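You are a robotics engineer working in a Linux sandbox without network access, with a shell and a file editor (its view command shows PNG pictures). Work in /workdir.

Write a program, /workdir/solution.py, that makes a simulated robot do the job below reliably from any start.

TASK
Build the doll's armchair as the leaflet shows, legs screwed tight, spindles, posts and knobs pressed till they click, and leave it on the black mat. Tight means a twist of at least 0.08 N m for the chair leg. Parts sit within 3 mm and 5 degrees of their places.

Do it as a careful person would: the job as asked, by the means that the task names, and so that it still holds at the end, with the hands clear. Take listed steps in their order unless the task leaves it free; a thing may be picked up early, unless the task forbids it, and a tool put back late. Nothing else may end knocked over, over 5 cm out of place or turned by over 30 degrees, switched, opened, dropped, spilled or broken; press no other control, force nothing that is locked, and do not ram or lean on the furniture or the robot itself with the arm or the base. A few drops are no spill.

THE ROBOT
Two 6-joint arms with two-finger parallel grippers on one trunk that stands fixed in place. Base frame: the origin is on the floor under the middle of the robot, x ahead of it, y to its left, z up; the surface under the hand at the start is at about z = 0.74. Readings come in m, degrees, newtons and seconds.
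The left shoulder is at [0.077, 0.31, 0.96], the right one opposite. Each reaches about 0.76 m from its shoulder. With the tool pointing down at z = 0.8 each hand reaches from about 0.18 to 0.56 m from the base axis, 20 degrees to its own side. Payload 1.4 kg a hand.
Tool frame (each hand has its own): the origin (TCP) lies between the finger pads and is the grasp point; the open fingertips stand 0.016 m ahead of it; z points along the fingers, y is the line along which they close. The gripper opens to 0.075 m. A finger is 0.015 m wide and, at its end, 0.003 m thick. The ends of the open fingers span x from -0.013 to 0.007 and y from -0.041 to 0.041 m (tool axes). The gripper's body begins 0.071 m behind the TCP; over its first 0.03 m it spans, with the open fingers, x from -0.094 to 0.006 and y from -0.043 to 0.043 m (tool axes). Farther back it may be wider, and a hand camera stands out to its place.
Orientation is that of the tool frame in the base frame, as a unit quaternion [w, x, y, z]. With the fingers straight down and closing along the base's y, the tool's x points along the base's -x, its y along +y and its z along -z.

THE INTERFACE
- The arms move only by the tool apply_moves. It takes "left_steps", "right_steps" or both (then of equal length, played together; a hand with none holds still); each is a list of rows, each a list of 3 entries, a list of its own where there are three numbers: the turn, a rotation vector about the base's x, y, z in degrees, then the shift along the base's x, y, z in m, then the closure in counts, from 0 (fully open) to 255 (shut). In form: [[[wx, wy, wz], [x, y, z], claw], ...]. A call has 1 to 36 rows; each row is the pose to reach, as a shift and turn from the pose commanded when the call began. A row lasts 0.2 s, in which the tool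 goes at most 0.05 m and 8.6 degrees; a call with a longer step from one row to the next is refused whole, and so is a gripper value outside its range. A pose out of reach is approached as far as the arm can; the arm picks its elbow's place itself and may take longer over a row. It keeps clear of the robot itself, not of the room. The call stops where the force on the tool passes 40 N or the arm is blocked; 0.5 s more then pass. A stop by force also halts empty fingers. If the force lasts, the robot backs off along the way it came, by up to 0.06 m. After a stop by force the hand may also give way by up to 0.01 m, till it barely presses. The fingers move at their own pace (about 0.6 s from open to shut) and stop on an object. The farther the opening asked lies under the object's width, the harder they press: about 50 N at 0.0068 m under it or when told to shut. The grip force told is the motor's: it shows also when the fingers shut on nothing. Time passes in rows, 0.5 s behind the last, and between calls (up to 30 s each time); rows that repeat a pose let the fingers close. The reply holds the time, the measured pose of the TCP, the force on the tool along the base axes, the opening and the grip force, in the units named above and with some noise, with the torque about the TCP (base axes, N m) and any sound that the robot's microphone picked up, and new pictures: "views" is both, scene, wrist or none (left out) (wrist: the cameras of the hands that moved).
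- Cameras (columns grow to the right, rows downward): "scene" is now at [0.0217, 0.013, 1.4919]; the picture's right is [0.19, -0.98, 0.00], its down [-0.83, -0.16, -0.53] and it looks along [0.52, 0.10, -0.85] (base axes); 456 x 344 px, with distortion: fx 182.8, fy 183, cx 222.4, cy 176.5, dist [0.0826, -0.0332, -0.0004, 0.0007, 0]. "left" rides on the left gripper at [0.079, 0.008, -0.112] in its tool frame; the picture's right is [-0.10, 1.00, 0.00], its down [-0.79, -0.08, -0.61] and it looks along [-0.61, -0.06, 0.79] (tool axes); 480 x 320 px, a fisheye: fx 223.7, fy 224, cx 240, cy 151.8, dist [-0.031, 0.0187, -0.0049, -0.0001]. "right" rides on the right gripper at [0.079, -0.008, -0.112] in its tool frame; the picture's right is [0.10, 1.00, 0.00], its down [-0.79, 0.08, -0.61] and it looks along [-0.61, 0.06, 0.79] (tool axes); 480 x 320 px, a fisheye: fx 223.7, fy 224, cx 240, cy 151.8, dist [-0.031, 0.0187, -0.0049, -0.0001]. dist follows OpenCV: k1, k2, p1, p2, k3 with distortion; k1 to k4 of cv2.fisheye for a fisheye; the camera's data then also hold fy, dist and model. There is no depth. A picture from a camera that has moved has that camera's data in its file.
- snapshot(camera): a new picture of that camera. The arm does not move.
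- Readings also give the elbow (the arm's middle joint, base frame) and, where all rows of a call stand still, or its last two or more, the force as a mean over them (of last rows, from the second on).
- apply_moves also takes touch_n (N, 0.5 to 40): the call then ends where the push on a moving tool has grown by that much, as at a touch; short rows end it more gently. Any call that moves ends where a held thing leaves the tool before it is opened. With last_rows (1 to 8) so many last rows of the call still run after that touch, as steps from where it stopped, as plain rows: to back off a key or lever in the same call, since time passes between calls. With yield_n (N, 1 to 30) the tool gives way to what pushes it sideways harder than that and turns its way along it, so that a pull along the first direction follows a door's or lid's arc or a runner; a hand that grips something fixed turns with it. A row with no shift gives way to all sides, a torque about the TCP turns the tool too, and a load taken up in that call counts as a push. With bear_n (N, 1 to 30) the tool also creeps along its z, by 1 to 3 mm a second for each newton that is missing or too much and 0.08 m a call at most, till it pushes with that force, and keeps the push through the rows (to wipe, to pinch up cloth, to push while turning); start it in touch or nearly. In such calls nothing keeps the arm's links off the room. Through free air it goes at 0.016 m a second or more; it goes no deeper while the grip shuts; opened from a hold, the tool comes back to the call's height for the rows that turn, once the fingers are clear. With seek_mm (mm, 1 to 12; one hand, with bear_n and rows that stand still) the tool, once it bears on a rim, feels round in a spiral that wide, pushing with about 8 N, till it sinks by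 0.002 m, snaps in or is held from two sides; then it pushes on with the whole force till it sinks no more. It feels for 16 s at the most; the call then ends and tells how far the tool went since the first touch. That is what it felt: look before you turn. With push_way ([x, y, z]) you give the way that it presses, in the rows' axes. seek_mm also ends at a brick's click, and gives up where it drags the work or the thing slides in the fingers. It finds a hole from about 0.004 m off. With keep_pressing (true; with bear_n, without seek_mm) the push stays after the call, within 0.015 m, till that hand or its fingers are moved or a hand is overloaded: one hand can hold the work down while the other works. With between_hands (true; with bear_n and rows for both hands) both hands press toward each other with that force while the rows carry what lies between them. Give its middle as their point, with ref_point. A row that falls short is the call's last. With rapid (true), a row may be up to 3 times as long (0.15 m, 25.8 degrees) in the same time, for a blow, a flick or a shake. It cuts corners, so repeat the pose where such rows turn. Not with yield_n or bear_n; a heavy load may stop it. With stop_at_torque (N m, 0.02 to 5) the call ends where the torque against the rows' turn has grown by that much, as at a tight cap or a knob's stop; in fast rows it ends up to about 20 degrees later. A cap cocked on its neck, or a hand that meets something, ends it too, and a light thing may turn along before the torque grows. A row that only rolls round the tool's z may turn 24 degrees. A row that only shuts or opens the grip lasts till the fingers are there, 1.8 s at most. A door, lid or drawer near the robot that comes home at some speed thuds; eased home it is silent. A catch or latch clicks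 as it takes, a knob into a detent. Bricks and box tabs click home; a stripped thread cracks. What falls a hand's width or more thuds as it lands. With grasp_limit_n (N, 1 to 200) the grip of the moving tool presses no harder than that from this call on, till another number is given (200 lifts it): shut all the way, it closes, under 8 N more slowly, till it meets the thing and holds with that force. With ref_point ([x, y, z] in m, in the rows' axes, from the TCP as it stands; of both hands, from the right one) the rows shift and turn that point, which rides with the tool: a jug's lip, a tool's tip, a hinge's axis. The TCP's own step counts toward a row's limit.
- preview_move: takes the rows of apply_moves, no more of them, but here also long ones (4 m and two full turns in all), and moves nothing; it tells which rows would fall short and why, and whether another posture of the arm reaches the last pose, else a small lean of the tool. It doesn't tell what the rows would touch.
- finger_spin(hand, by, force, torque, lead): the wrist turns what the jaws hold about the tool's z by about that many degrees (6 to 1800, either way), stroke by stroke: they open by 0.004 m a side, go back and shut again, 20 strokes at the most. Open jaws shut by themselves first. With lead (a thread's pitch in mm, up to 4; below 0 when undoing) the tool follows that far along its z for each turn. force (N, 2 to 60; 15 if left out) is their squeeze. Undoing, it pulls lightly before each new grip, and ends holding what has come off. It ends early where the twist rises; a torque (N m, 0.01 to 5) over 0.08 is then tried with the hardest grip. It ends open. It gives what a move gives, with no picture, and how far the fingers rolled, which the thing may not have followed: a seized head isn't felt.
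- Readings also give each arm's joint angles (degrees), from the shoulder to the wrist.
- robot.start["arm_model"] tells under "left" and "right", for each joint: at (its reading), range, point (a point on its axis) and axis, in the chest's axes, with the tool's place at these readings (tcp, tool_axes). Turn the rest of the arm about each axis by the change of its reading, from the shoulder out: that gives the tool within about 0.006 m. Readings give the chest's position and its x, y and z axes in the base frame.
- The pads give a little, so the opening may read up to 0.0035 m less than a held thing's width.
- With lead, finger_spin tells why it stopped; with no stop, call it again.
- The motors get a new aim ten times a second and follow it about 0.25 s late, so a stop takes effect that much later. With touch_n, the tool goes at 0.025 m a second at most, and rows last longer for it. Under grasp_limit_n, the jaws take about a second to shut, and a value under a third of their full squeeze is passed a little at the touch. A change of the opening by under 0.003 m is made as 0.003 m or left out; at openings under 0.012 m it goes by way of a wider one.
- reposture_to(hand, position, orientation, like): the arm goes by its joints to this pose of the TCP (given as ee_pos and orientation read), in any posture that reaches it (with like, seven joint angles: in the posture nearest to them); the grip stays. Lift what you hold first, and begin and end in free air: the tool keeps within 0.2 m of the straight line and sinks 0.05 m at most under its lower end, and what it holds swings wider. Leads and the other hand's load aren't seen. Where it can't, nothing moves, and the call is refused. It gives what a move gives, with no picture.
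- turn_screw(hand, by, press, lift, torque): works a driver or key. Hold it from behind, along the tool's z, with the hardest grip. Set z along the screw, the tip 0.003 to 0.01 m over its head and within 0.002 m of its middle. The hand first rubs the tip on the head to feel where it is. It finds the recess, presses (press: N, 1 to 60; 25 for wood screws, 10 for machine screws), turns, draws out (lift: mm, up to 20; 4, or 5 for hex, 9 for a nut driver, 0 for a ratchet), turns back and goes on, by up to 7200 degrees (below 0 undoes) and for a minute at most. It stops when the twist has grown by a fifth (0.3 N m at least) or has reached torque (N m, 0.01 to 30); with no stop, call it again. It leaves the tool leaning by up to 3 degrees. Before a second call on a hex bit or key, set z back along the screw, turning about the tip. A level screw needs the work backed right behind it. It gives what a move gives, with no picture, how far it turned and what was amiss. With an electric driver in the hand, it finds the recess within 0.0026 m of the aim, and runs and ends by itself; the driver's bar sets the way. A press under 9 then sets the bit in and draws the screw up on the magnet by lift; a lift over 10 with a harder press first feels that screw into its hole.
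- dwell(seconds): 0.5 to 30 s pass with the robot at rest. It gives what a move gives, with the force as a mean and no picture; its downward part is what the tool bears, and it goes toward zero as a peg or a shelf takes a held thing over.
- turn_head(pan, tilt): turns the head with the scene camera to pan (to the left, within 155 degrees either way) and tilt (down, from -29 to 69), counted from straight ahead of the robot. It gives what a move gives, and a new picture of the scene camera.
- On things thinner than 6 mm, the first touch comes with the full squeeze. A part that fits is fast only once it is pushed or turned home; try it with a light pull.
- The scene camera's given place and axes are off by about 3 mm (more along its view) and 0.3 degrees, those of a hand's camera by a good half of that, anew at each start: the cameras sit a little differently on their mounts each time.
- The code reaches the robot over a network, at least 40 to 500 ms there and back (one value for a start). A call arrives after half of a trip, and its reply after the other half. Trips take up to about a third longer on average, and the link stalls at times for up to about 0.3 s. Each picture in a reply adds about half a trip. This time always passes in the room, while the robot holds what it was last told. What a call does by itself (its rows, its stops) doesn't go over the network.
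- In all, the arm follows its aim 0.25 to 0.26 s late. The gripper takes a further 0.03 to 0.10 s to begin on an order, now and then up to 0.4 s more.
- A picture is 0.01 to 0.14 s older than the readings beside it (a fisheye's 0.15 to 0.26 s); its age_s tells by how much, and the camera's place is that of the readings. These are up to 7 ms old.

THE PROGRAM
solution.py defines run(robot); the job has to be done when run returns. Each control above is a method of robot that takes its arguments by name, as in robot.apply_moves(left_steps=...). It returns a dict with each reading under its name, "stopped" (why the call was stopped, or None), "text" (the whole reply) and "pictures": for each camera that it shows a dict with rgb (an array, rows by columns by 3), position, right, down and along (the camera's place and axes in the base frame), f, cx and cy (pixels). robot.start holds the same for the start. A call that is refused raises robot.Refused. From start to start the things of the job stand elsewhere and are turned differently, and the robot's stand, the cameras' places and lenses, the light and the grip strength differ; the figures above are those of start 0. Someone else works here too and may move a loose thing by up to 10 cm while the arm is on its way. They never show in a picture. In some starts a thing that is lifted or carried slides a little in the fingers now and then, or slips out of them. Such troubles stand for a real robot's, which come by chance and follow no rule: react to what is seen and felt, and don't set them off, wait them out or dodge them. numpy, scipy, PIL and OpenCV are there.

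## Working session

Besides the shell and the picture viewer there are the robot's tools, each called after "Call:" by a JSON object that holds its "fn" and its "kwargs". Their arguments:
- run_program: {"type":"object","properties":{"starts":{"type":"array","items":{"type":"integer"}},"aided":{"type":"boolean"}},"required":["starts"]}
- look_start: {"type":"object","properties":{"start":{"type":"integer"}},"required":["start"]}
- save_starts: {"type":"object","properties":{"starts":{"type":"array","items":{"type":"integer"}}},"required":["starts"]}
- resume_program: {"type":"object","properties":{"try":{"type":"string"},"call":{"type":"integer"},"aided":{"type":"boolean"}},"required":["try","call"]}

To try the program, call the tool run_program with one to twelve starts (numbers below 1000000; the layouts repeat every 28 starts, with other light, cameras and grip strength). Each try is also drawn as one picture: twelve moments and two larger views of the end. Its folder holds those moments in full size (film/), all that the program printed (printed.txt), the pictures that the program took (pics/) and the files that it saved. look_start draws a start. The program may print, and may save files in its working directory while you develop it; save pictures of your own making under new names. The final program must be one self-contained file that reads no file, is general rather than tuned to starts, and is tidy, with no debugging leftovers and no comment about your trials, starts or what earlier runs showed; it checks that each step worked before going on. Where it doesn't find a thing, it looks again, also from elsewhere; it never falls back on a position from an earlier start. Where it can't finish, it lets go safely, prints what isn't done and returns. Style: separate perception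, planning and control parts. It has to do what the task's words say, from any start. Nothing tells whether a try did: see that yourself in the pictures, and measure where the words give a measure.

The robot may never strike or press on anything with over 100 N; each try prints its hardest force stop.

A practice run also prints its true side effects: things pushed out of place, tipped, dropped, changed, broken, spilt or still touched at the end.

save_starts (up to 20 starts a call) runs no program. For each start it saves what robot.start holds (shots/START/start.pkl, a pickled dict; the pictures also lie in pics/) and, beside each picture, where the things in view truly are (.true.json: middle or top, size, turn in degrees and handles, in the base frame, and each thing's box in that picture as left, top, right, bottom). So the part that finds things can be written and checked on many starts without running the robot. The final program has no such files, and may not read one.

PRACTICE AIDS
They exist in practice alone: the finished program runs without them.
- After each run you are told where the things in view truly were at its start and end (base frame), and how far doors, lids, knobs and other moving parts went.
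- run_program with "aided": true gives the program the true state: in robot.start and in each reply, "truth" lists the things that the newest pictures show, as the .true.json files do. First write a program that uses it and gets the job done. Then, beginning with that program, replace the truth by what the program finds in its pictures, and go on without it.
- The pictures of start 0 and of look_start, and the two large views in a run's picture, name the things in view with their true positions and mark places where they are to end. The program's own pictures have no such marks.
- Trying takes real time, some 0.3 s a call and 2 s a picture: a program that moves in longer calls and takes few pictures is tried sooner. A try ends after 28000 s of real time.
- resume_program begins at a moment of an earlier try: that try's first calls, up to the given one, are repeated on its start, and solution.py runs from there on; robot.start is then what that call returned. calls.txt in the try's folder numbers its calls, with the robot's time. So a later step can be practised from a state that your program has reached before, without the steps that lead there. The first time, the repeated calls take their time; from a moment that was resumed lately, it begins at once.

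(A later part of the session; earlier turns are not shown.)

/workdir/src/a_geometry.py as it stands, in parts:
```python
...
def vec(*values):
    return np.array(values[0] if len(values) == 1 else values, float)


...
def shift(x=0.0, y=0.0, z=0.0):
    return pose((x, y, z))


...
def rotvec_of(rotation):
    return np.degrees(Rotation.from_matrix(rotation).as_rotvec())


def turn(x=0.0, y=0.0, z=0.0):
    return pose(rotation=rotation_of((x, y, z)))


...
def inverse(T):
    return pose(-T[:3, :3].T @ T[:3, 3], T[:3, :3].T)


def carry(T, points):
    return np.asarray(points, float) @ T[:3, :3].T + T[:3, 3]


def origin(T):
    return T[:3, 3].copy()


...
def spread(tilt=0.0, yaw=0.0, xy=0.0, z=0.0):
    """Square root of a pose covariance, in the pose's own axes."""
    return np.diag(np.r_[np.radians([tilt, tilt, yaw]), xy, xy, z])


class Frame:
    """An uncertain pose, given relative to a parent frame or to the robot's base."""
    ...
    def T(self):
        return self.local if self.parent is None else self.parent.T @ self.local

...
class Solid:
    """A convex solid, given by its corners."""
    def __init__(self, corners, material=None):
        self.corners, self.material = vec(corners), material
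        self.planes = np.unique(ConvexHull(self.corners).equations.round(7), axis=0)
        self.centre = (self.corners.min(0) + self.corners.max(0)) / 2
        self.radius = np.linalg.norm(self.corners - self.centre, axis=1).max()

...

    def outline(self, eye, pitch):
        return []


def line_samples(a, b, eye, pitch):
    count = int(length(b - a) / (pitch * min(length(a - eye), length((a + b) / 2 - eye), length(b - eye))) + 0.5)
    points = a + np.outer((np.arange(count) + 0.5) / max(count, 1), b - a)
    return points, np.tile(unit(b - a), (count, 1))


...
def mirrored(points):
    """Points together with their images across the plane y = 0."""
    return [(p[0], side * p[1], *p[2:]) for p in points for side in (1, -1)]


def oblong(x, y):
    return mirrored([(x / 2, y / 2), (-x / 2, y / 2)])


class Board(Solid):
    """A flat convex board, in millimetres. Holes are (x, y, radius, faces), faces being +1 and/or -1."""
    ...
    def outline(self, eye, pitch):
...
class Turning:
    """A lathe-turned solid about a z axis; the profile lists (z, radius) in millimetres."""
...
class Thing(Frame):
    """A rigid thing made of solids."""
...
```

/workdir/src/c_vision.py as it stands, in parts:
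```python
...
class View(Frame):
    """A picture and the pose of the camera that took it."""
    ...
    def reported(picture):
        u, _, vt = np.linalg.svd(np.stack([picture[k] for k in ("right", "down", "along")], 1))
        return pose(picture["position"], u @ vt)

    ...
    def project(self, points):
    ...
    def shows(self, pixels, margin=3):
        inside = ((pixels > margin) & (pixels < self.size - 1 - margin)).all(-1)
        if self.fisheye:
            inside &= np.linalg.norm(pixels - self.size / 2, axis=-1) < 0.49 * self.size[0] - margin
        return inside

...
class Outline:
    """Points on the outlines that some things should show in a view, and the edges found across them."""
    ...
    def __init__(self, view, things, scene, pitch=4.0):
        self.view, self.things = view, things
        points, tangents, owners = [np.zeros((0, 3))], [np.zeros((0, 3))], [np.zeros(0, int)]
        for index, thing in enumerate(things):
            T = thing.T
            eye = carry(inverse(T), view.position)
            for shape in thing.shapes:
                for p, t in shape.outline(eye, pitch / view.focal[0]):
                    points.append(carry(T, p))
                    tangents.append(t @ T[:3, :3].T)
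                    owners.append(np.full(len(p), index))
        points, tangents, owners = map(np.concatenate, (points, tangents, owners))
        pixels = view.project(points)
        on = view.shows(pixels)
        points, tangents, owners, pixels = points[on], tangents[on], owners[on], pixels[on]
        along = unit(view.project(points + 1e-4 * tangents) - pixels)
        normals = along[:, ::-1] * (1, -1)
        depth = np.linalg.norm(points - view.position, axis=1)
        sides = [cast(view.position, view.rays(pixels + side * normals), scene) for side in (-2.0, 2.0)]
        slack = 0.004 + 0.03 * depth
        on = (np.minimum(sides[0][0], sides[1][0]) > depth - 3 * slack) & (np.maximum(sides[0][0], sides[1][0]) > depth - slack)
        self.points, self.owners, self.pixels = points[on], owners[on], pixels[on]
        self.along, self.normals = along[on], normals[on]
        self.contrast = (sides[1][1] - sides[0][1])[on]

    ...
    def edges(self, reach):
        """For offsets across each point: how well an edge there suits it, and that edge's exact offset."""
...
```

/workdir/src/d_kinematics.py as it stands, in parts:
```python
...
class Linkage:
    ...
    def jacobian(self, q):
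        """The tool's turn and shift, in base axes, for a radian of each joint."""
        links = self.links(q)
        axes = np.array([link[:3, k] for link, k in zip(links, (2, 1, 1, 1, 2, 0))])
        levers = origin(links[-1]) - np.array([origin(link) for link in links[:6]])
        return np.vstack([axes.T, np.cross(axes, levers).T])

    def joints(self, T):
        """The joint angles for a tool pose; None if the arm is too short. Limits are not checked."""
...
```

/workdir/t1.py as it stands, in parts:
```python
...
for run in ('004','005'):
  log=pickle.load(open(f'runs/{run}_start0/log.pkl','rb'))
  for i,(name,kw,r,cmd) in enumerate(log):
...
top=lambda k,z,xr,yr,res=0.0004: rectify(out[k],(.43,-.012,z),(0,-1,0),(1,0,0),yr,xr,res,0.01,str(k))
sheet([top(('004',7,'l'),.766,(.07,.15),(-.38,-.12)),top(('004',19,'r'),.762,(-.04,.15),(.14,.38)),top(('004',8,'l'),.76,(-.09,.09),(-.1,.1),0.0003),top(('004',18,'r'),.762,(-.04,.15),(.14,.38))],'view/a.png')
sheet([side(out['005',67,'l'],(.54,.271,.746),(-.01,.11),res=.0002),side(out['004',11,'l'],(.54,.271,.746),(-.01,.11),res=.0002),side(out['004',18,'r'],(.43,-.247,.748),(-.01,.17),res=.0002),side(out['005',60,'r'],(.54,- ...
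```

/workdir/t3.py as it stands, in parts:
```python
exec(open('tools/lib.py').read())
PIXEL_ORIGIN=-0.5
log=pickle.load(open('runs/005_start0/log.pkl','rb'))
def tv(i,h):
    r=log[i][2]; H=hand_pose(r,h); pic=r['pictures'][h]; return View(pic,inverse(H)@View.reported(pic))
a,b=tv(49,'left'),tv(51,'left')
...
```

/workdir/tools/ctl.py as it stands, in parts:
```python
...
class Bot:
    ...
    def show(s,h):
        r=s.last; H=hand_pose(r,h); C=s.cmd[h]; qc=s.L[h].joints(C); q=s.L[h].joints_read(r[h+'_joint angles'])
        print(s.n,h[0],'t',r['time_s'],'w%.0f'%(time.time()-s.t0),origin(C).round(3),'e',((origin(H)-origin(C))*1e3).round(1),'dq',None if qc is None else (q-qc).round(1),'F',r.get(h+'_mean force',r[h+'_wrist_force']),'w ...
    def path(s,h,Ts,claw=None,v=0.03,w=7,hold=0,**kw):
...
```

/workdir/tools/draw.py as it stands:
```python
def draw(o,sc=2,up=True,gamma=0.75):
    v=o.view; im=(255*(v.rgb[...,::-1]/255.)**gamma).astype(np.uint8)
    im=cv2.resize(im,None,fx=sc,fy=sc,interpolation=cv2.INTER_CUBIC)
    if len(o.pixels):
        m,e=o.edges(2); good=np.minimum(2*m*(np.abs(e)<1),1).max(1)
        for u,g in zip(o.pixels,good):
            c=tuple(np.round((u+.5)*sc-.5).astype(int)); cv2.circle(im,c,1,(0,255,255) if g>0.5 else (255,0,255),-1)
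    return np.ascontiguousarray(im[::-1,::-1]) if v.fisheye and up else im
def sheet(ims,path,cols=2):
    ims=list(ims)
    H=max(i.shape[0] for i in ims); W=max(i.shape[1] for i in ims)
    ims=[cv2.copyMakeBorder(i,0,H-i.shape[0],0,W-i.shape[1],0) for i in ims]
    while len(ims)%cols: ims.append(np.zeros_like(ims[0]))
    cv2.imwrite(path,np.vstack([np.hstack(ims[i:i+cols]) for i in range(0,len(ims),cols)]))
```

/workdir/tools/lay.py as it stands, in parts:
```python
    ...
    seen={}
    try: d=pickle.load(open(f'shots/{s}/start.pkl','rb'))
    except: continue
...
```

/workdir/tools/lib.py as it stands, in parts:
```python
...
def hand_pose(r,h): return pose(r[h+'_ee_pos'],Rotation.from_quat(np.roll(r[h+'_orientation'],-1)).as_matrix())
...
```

```bash
cd /workdir; python3 - <<'E'
s=open('/workdir/src/a_geometry.py').read()
s=s.replace('''        self.planes = np.unique(ConvexHull(self.corners).equations.round(7), axis=0)
''','''        self.hull = ConvexHull(self.corners)
        self.planes = np.unique(self.hull.equations.round(7), axis=0)
''').replace('''    def outline(self, eye, pitch):
        return []
''','''    def outline(self, eye, pitch):
        """Points along the edges that the eye sees, about pitch radians apart, and the edges' directions."""
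        seen = self.hull.equations @ np.r_[eye, 1] > 0
        rim = zip(*np.nonzero(seen[:, None] & ~seen[self.hull.neighbors]))
        return [line_samples(*self.corners[np.delete(self.hull.simplices[face], k)], eye, pitch) for face, k in rim]
''')
open('/workdir/src/a_geometry.py','w').write(s)
E
cat >> tools/lib.py <<'E'
from scipy.spatial import cKDTree
def calibrate(P,free,build,iters=6,sig=2.0,verbose=True):
    """P: dict of params (mm). build(P)-> list of (frames,sighting); frames persist between builds."""
    P0=dict(P)
    for it in range(iters):
        H=np.eye(len(free))/sig**2; g=np.array([(P0[k]-P[k])/sig**2 for k in free]); tot=[]
        base=build(P)
        for frames,s in base:
            if frames:
                saved=[f.doubt for f in frames]; 
                for f in frames:
                    if not hasattr(f,'d0'): f.d0=f.doubt
                    f.doubt=f.d0*(1 if it==0 else 0.4)
                fit(frames,[s],3)
        outs=[Outline(*s,pitch=3) for _,s in base]
        cols=[[] for _ in base]
        for k in free:
            Q=dict(P); Q[k]+=0.01
            for n,(frames,s) in enumerate(build(Q)):
                o=outs[n]
                if not len(o.points): cols[n].append(np.zeros(0)); continue
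                pts=np.vstack([carry(t.T,p) for t in s[1] for sh in t.shapes for p,_ in sh.outline(carry(inverse(t.T),s[0].position),3/s[0].focal[0])])
                d,j=cKDTree(pts).query(o.points)
                cols[n].append(np.where(d<5e-5,((s[0].project(pts[j])-o.pixels)*o.normals).sum(1)/0.01,0))
        for n,(frames,s) in enumerate(base):
            o=outs[n]
            if not len(o.points): continue
            m,e=o.edges(4); sg=max(0.6,1.8-0.4*it); w=m*np.exp(-.5*(e/sg)**2); w/=w.sum(1,keepdims=True)+.15
            W=w.sum(1); r=(w*e).sum(1)/(W+1e-9); Jp=np.array(cols[n]).T; tot.append((W.sum(),(W*r*r).sum(),len(W)))
            if frames:
                Jf=np.hstack([b@f.d0 for b,f in zip(o.jacobian(frames),frames)]); A=Jf.T@(Jf*W[:,None])+np.eye(Jf.shape[1]); B=Jf.T@(Jp*W[:,None])
                H+=Jp.T@(Jp*W[:,None])-B.T@np.linalg.solve(A,B); g+=Jp.T@(W*r)-B.T@np.linalg.solve(A,Jf.T@(W*r))
            else: H+=Jp.T@(Jp*W[:,None]); g+=Jp.T@(W*r)
        d=np.linalg.solve(H,g)
        for k,x in zip(free,d): P[k]+=x
        t=np.sum(tot,0); print(it,'share %.3f rms %.3f'%(t[0]/t[2],(t[1]/t[0])**.5))
    sd=np.sqrt(np.diag(np.linalg.inv(H)))
    if verbose: print(', '.join('%s=%.2f(%.2f)'%(k,P[k],s) for k,s in zip(free,sd)))
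    return outs
E
cat > t4.py <<'E'
exec(open('tools/lib.py').read())
PIXEL_ORIGIN=-0.5; EDGE_NOISE=1.0
TINTS={}
P=dict(xa=5,t0=2,xb=-8,xc=-13,zc=10,t1=7.5,z1=-12,t2=25,z2=-51,xd=-56,i2=3.5,i1=0.3,x1=-27)
def finger(P,s):
    p=type('p',(),P)
    tip=[(p.xa,0,16),(p.xa,p.t0,16),(p.xb,0,16),(p.xb,p.t0,16),(p.xc,0,p.zc),(p.xc,p.t0+1,p.zc),(p.xa,p.i1,p.z1),(p.xa,p.t1,p.z1),(p.x1,p.i1,p.z1),(p.x1,p.t1,p.z1)]
    mid=tip[-4:]+[(p.xa,p.i2,p.z2),(p.xa,p.t2,p.z2),(p.xd,p.i2,p.z2),(p.xd,p.t2,p.z2)]
    base=mid[-4:]+[(x,y,-66) for x in (p.xa,-80) for y in (p.i2,p.t2)]
    return [Solid(vec(c)*(1,s,1)/1000) for c in (tip,mid,base)]
items=[]
for s in range(28):
    d=pickle.load(open(f'shots/{s}/start.pkl','rb'))
    for h in ('left','right'): items.append((d,h))
log=pickle.load(open('runs/005_start0/log.pkl','rb'))
items+=[(log[i][2],'left') for i in (49,50,51,52)]
views=[]
for r,h in items:
    H=hand_pose(r,h); pic=r['pictures'][h]; views.append((View(pic,inverse(H)@View.reported(pic),spread(.17,.17,.0015,.0015)),r[h+'_gripper_width']))
mean={h:np.mean([origin(v.local) for (v,_),(r,hh) in zip(views[:56],items) if hh==h],0) for h in ('left','right')}; print(mean, np.std([origin(v.local) for v,_ in views[:56:2]],0))
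print([rotvec_of(v.local[:3,:3]).round(2) for v,_ in views[:16:2]])
print([(v.focal,v.middle,v.dist,v.size) for v,_ in views[:10]])
orig=[v.local for v,_ in views]
body=Thing('b',[Solid(vec([(x,y,z) for x in (-94,2) for y in (-40,40) for z in (-100,-63)])/1000)],np.eye(4))
def build(P):
    fs=[finger(P,1),finger(P,-1)]; out=[]
    for v,w in views:
        th=[Thing('f',f[:2],shift(y=s*w/2)) for f,s in zip(fs,(1,-1))]
        out.append(([v],(v,th,[Thing('f',f,shift(y=s*w/2)) for f,s in zip(fs,(1,-1))]+[body])))
    return out
outs=calibrate(P,[k for k in P if k!='xa'],build,5)
D=np.array([origin(v.local)-origin(o) for (v,_),o in zip(views,orig)])*1e3
print(D[:56:2].mean(0),D[:56:2].std(0),D[1:56:2].mean(0),D[1:56:2].std(0)); print(D[0],D[-4:])
sheet([draw(outs[i],2)[:440,160:820] for i in (0,3,6,9,-2,-1)],'view/a.png',3)
E
python3 t4.py
```

```text
{'left': array([ 0.079 ,  0.0075, -0.1123]), 'right': array([ 0.0794, -0.0077, -0.1118])} [0.0003 0.0004 0.0001]
[array([-28.44, -31.33,  91.83]), array([-28.46, -31.36,  91.72]), array([-28.43, -31.36,  91.73]), array([-28.31, -31.3 ,  91.88]), array([-28.48, -31.29,  91.87]), array([-28.42, -31.22,  91.73]), array([-28.43, -31.31,  91.7 ]), array([-28.42, -31.43,  91.8 ])]
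[(array([223.7, 224. ]), array([240. , 151.8]), array([-0.031 ,  0.0187, -0.0049, -0.0001]), array([480., 320.])), (array([223.7, 224. ]), array([240. , 151.8]), array([-0.031 ,  0.0187, -0.0049, -0.0001]), array([480., 320.])), (array([223.7, 224. ]), array([240. , 151.8]), array([-0.031 ,  0.0187, -0.0049, -0.0001]), array([480., 320.])), (array([223.7, 224. ]), array([240. , 151.8]), array([-0.031 ,  0.0187, -0.0049, -0.0001]), array([480., 320.])), (array([223.7, 224. ]), array([240. , 151.8]), array([-0.031 ,  0.0187, -0.0049, -0.0001]), array([480., 320.])), (array([223.7, 224. ]), array([240. , 151.8]), array([-0.031 ,  0.0187, -0.0049, -0.0001]), array([480., 320.])), (array([223.7, 224. ]), array([240. , 151.8]), array([-0.031 ,  0.0187, -0.0049, -0.0001]), array([480., 320.])), (array([223.7, 224. ]), array([240. , 151.8]), array([-0.031 ,  0.0187, -0.0049, -0.0001]), array([480., 320.])), (array([223.7, 224. ]), array([240. , 151.8]), array([-0.031 ,  0.0187, -0.0049, -0.0001]), array([480., 320.])), (array([223.7, 224. ]), array([240. , 151.8]), array([-0.031 ,  0.0187, -0.0049, -0.0001]), array([480., 320.]))]
0 share 0.580 rms 0.852
1 share 0.579 rms 0.529
2 share 0.566 rms 0.398
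3 share 0.543 rms 0.304
4 share 0.544 rms 0.304
t0=2.93(0.08), xb=-5.29(0.38), xc=-13.31(0.92), zc=7.73(1.15), t1=6.92(0.08), z1=-7.86(0.18), t2=24.50(0.09), z2=-50.67(0.15), xd=-65.27(0.70), i2=3.35(0.15), i1=-0.58(0.06), x1=-21.94(0.23)
[-0.1781  0.1182  1.1606] [1.1674 1.1085 1.2661] [-0.6124  0.0488  0.0772] [1.3667 1.1836 1.8384]
[1.553  1.5046 0.6601] [[1.4768 1.4342 1.3536]
 [1.7389 1.772  1.6444]
 [0.3376 1.5105 4.6707]
 [3.1067 2.3769 1.8984]]
```

View /workdir/view/a.png

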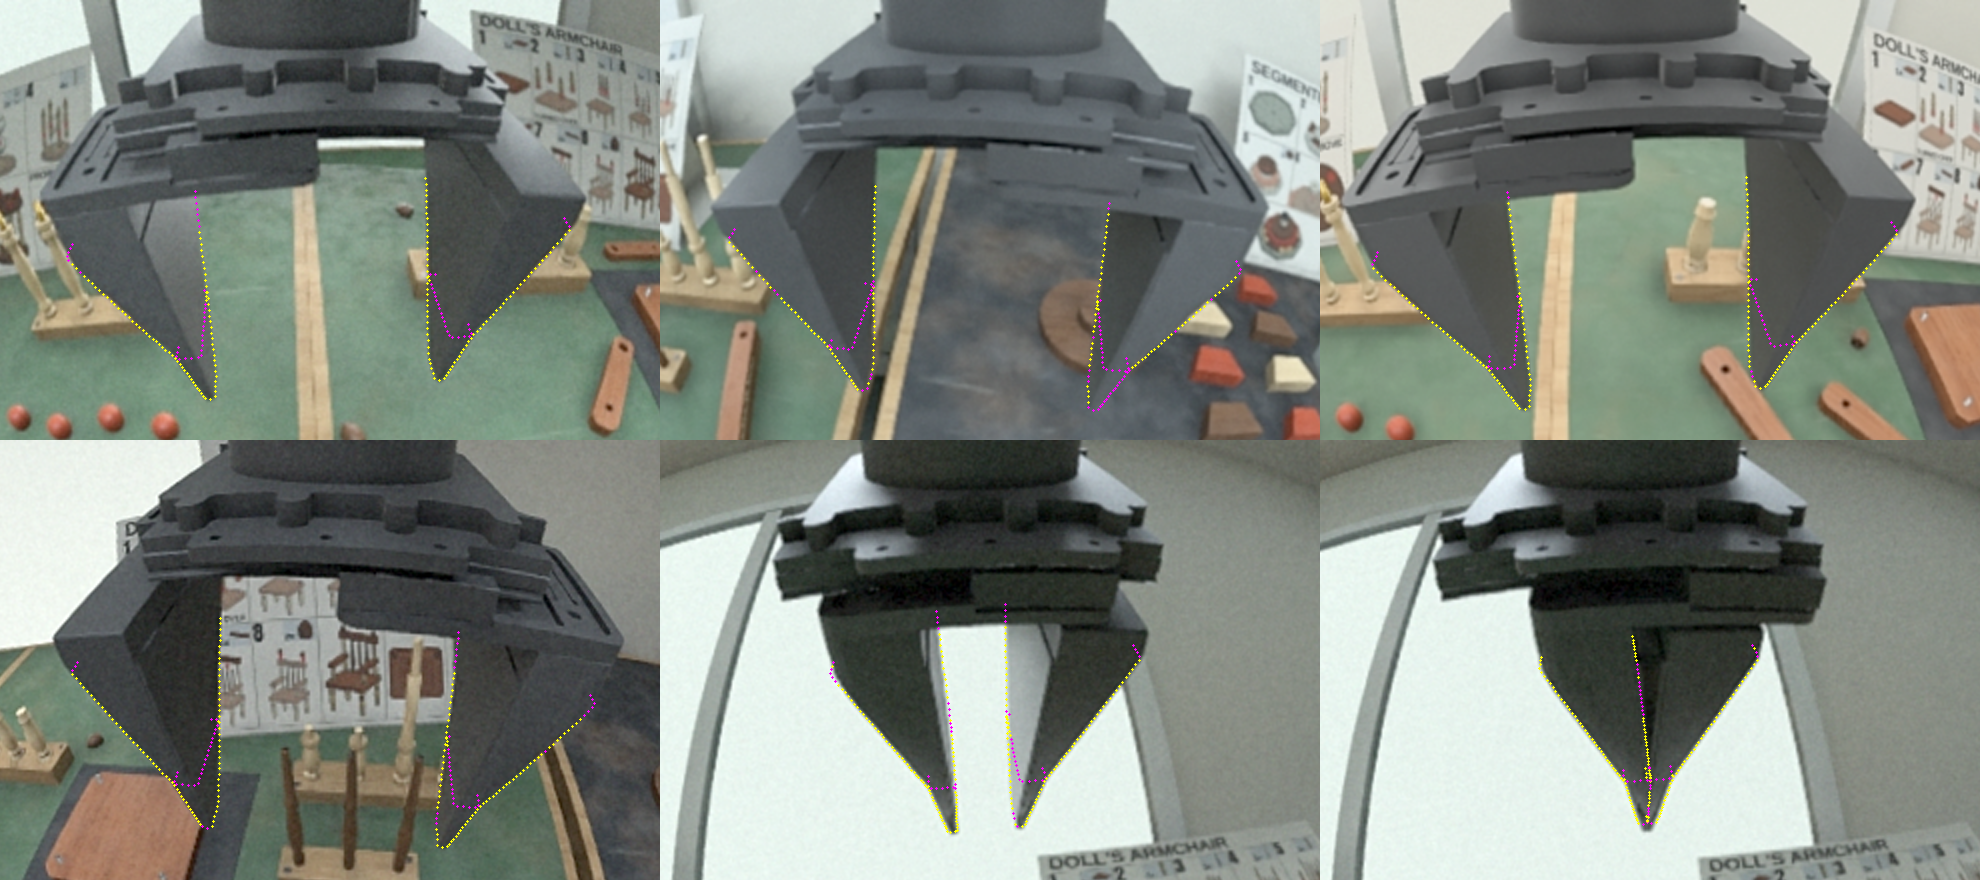

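```bash
cd /workdir; python3 - <<'E'
s=open('/workdir/src/c_vision.py').read()
s=s.replace('''        points, tangents, owners = [np.zeros((0, 3))], [np.zeros((0, 3))], [np.zeros(0, int)]''','''        points, tangents, owners, creased = [np.zeros((0, 3))], [np.zeros((0, 3))], [np.zeros(0, int)], [np.zeros(0, bool)]''')
s=s.replace('''                    owners.append(np.full(len(p), index))
        points, tangents, owners = map(np.concatenate, (points, tangents, owners))
        pixels = view.project(points)
        on = view.shows(pixels)
        points, tangents, owners, pixels = points[on], tangents[on], owners[on], pixels[on]
''','''                    owners.append(np.full(len(p), index))
                    creased.append(np.full(len(p), isinstance(shape, Board)))
        on = view.shows(view.project(np.concatenate(points)))
        points, tangents, owners, creased = (np.concatenate(values)[on] for values in (points, tangents, owners, creased))
        pixels = view.project(points)
''')
s=s.replace('''        on = (np.minimum(sides[0][0], sides[1][0]) > depth - 3 * slack) & (np.maximum(sides[0][0], sides[1][0]) > depth - slack)
''','''        near, far = np.minimum(sides[0][0], sides[1][0]), np.maximum(sides[0][0], sides[1][0])
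        contrast = sides[1][1] - sides[0][1]
        seam = ~creased & (far < depth + slack) & (contrast == 0).all(1)
        on = (near > depth - 3 * slack) & (far > depth - slack) & ~seam
''').replace("self.contrast = (sides[1][1] - sides[0][1])[on]","self.contrast = contrast[on]")
open('/workdir/src/c_vision.py','w').write(s)
E
cat > t5.py <<'E'
exec(open('tools/lib.py').read())
PIXEL_ORIGIN=float(os.environ.get('PO',-0.5)); EDGE_NOISE=1.0
TINTS=dict(bench=(-0.3,0.2),mat=(-0.05,-0.1),maple=(0.12,0.35),rack=(0.2,0.45),cherry=(0.45,0.3),walnut=(0.35,0.3),robot=(-0.03,-0.05),steel=(0,0))
def finger(s):
    tip=[(5,0,16),(5,2.9,16),(-5.3,0,16),(-5.3,2.9,16),(-13.3,0,7.7),(-13.3,3.9,7.7),(5,-.5,-8),(5,6.9,-8),(-23,-.5,-4),(-23,6.9,-8)]
    mid=[(5,-.5,-8),(5,6.9,-8),(-22,-.5,-8),(-22,6.9,-8),(5,3.3,-50.7),(5,24.5,-50.7),(-65,3.3,-50.7),(-65,24.5,-50.7)]
    base=mid[-4:]+[(x,y,-71) for x in (5,-90) for y in (3.3,25)]
    return [Solid(vec(c)*(1,s,1)/1000,'robot') for c in (tip,mid,base)]
FI={1:finger(1),-1:finger(-1)}
BODY=[Solid(vec([(x,y,z) for x in (-94,4) for y in (-41,41) for z in (-110,-63)])/1000,'robot')]
P=dict(lx=110,ly=255,lw=52,ll=224,lh=26,px=110,py=-260,pw=44,pl=186,ph=20,sx=0,sy=-235,sw=36,sl=126,sh=20,
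 fy=84,fx=63,fc=72,by=80.3,bx=65,bc=70,st=18,ux=56,uy=64,ux2=56,uy2=64,ur=2.5,dx=-1,dy=0,dyaw=0,
 legp=56,spp=45.5,pp=48.3,
 ah=14,al=63.5,aw=15,aw2=13,af=6,ac=6,h1=-46,h2=50,r1=4.7,r2=6.8,ax=-53,ay=177.5,aa=-40,
 cl=80,cw=10,cc=3,ch=26,chx=66,chr=4.3,cx=-183,cy=-71,ca=-99)
prof=dict(leg=[(0,12),(18,12),(20,11.5),(24,7.5),(28,10),(30,10),(33,8.5),(42,10.3),(52,11.2),(60,11),(72,8.8),(83,6.8),(86,8.2),(100,6.3)],
 sp=[(0,4),(12,4.5),(22,5.5),(28,4.7),(45,6),(60,6.6),(72,6),(90,4.6),(97,5.4),(104,4.7),(125,3.9),(143,3),(156,3)],
 lo=[(0,5),(12,5),(12.01,9),(16,9),(18,6.5),(28,8.5),(36,9),(44,8.6),(56,6.3),(62,9),(66,9)],tall=[(66.01,6.5),(146,6.3),(146.01,4),(184,4)],short=[(66.01,4.5),(82,4.5)])
for n,pr in prof.items():
    for i,(z,r) in enumerate(pr): P[f'{n}{i}']=r
def station(P):
    p=type('p',(),P); M=shift(.43,-.012,.74); at=lambda x,y,z=0,a=0:M@shift(x/1e3,y/1e3,z/1e3)@turn(z=a)
    pr={n:[(z,P[f'{n}{i}']) for i,(z,r) in enumerate(q)] for n,q in prof.items()}
    th=[Thing('mat',[Board(oblong(250,250),0,2,'mat')],M),
     Thing('lr',[Board(oblong(p.lw,p.ll),0,p.lh,'rack')],at(p.lx,p.ly)),Thing('pr',[Board(oblong(p.pw,p.pl),0,p.ph,'rack')],at(p.px,p.py)),Thing('sr',[Board(oblong(p.sw,p.sl),0,p.sh,'rack')],at(p.sx,p.sy)),
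     Thing('seat',[Board(mirrored([(-75,p.fc),(-p.fx,p.fy),(p.bx,p.by),(75,p.bc)]),0,p.st,'cherry')]+[Turning([(0,p.ur),(11,p.ur)],'steel',(x,y,p.st)) for x,y in mirrored([(-p.ux,p.uy),(p.ux2,p.uy2)])],at(p.dx,p.dy,2,p.dyaw))]
    th+=[Thing('leg',[Turning(pr['leg'],'maple')],at(p.lx,p.ly+p.legp*(i-1.5),6)) for i in range(4)]
    th+=[Thing('sp',[Turning(pr['sp'],'walnut')],at(p.sx,p.sy+p.spp*(i-1),8)) for i in range(3)]
    th+=[Thing('po',[Turning(pr['lo']+pr['tall' if i<2 else 'short'],'maple')],at(p.px,p.py+p.pp*(i-1.5),8)) for i in range(4)]
    th+=[Thing('arm',[Board(mirrored([(-p.al,p.af),(-p.al+9,p.aw),(p.al-7,p.aw2),(p.al,p.ac)]),0,p.ah,'cherry',[(p.h1,0,p.r1,(1,)),(p.h2,0,p.r2,(1,))])],at(p.ax,p.ay,0,p.aa)),
      Thing('crest',[Board(mirrored([(-p.cl,p.cw-p.cc),(-p.cl+p.cc,p.cw),(p.cl-p.cc,p.cw),(p.cl,p.cw-p.cc)]),0,p.ch,'cherry',[(-p.chx,0,p.chr,(1,)),(p.chx,0,p.chr,(1,))])],at(p.cx,p.cy,0,p.ca))]
    return th,[Thing('bench',[Board(oblong(620,880),-20,0,'bench')],shift(.53,-.012,.74))]
views=[]
for run,use in (('004',(7,8,9,10,11,12,14,15,16,17,18,19,20,24)),('005',(60,63,67,69,83))):
  log=pickle.load(open(f'runs/{run}_start0/log.pkl','rb'))
  for i in use:
    r=log[i][2]; h='left' if 'left' in r['pictures'] else 'right'
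    H=hand_pose(r,h); pic=r['pictures'][h]
    hand=Frame(H@(turn(1.5,-2.7,-2) if h=='left' else turn(.45,-.8,2.8)),spread(1.3,1.3,.004,.004))
    M=inverse(H)@View.reported(pic)
    v=View(pic,shift(.0015,.0015,.001)@M if h=='left' else M,parent=hand); w=r[h+'_gripper_width']
    views.append((hand,v,[Thing('f',FI[s],shift(y=s*w/2),parent=hand) for s in (1,-1)]+[Thing('b',BODY,np.eye(4),parent=hand)],run,i,h,H,r))
def build(P):
    th,bg=station(P); return [([hand],(v,th if run=='004' else th[:-2]+th[-1:],th+bg+g)) for hand,v,g,run,*_ in views]
free=[k for k in P if k not in('sp0','lo0','lo1','leg0')]
outs=calibrate(P,free,build,6)
for hand,v,g,run,i,h,H,r in views: print(run,i,h,((hand.position-origin(H))*1e3).round(1),rotvec_of((inverse(H)@hand.T)[:3,:3]).round(2),Linkage(h).joints(H).round(0),(Linkage(h).joints(hand.T)-Linkage(h).joints(H)).round(2))
sheet([draw(outs[i]) for i in (1,3,8,10,15,16)],'view/a.png')
E
time python3 t5.py
```

```text
0 share 0.769 rms 0.608
1 share 0.764 rms 0.432
2 share 0.746 rms 0.370
3 share 0.708 rms 0.323
4 share 0.709 rms 0.316
5 share 0.709 rms 0.313
lx=110.61(0.17), ly=256.20(0.16), lw=52.17(0.19), ll=220.72(0.35), lh=27.91(0.09), px=110.16(0.17), py=-260.44(0.16), pw=43.81(0.21), pl=188.00(0.34), ph=19.99(0.14), sx=0.21(0.15), sy=-235.27(0.12), sw=36.10(0.16), sl=127.85(0.29), sh=20.04(0.15), fy=84.12(0.11), fx=63.33(0.35), fc=71.50(0.33), by=80.04(0.12), bx=64.58(0.47), bc=69.60(0.40), st=18.23(0.08), ux=55.46(0.15), uy=63.80(0.14), ux2=58.52(0.19), uy2=64.01(0.14), ur=1.54(0.07), dx=-1.00(0.09), dy=0.26(0.07), dyaw=0.08(0.05), legp=56.28(0.08), spp=46.01(0.06), pp=48.03(0.07), ah=13.98(0.13), al=64.61(0.13), aw=15.36(0.08), aw2=12.63(0.08), af=8.16(0.37), ac=7.55(0.40), h1=-45.59(0.52), h2=49.67(0.24), r1=4.18(0.30), r2=6.04(0.15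), ax=-52.98(0.15), ay=178.98(0.12), aa=-40.00(0.08), cl=80.37(0.38), cw=10.06(0.08), cc=3.86(0.43), ch=26.03(0.58), chx=64.24(0.35), chr=4.17(0.18), cx=-182.43(0.17), cy=-69.93(0.24), ca=-99.42(0.07), leg1=11.62(1.77), leg2=11.61(1.23), leg3=6.55(0.58), leg4=9.82(0.38), leg5=10.45(0.51), leg6=6.53(0.28), leg7=9.55(0.16), leg8=11.71(0.15), leg9=11.89(0.14), leg10=9.81(0.14), leg11=7.37(0.19), leg12=9.26(0.18), leg13=6.65(0.15), sp1=4.87(0.18), sp2=5.90(0.18), sp3=4.45(0.15), sp4=6.09(0.12), sp5=6.63(0.12), sp6=6.14(0.12), sp7=4.34(0.13), sp8=5.40(0.16), sp9=4.53(0.12), sp10=3.82(0.10), sp11=3.35(0.11), sp12=2.56(0.15), lo2=8.85(0.43), lo3=9.40(0.42), lo4=8.55(0.29), lo5=8.03(0.22), lo6=9.16(0.19), lo7=8.56(0.16), lo8=6.35(0.19), lo9=8.45(0.25), lo10=8.86(0.33), tall0=5.93(0.13), tall1=6.03(0.13), tall2=4.28(0.21), tall3=3.61(0.19), short0=4.42(0.39), short1=3.47(0.22)
004 7 left [-4.3 -6.2  0.7] [ 1.61 -2.92 -2.06] [-23.  42.  57.  81.   1. -23.] [-0.68 -4.72  7.25 -5.86 -0.24 -2.71]
004 8 left [-3.4 -5.  -0.7] [ 2.08 -2.56 -2.25] [-33.  58.  54.  69.   0. -33.] [-0.45 -4.61  8.43 -7.1  -0.27 -2.68]
004 9 left [-4.4 -4.1 -0.2] [ 1.79 -2.88 -2.11] [-26.  67.  48.  65.   0. -26.] [-0.39 -5.81 11.05 -8.62 -0.26 -2.48]
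004 10 left [ 1.2 -1.2  2.3] [ 1.6  -2.88 -1.96] [-15.  41.  99.  40.  -1. -14.] [ 0.42 -2.67  3.77 -4.29 -0.81 -1.59]
004 11 left [-0.5  0.2  8.8] [ 1.16 -2.86 -1.69] [ -5.  20. 128.   2.   2.  -4.] [ 0.71 -2.88  2.84 -2.94 -1.27 -0.99]
004 12 left [3.5 7.  0.2] [-0.18 -3.43 -1.38] [25. 37. 96. 46. -1. 25.] [ 1.36 -1.54  2.06 -3.69 -1.31 -0.08]
004 14 left [ 0.6 11.4  4.3] [-0.81 -3.26 -1.6 ] [ 32.  11. 108.  62.  -0.  32.] [ 2.45 -1.6   0.37 -1.91 -1.11  0.8 ]
004 15 right [ 3.4 -0.2 -1.1] [ 1.04 -0.86  2.98] [35. 16. 93. 71.  0. 35.] [-0.01  0.23 -0.19 -0.11 -1.35  2.96]
004 16 right [ 3.6 -1.6 -1.6] [ 1.13 -1.01  3.  ] [ 40.  26. 112.  41.   0.  40.] [-0.14  0.14  0.02 -0.17 -1.51  2.86]
004 17 right [1.5 0.3 0.1] [ 0.85 -0.71  2.65] [ 34.   1. 134.  20. -16.  31.] [ 0.2   0.03  0.1  -0.24 -1.18  2.79]
004 18 right [1.3 0.9 0.3] [ 0.92 -0.42  2.85] [ 13.  -8. 143.  16.  -7.  11.] [ 0.33  0.08 -0.02 -0.22 -1.16  3.12]
004 19 right [1.6 1.1 0.2] [ 0.91 -0.37  2.81] [ 12. -17. 122.  46.  -6.  11.] [ 0.36  0.17 -0.08 -0.21 -1.14  3.11]
004 20 right [2.3 2.1 1. ] [0.81 0.14 2.84] [ 8. 19. 84. 46. -4.  7.] [ 0.27  0.77 -1.33  0.84 -0.91  3.09]Traceback (most recent call last):
  File "/workdir/t5.py", line 47, in <module>
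    for hand,v,g,run,i,h,H,r in views: print(run,i,h,((hand.position-origin(H))*1e3).round(1),rotvec_of((inverse(H)@hand.T)[:3,:3]).round(2),Linkage(h).joints(H).round(0),(Linkage(h).joints(hand.T)-Linkage(h).joints(H)).round(2))
                                                                                                                                                                            ~~~~~~~~~~~~~~~~~~~~~~~~~^~~~~~~~~~~~~~~~~~~~~
TypeError: unsupported operand type(s) for -: 'NoneType' and 'float'

real	1m48.445s
user	1m59.559s
sys	0m0.259s
```

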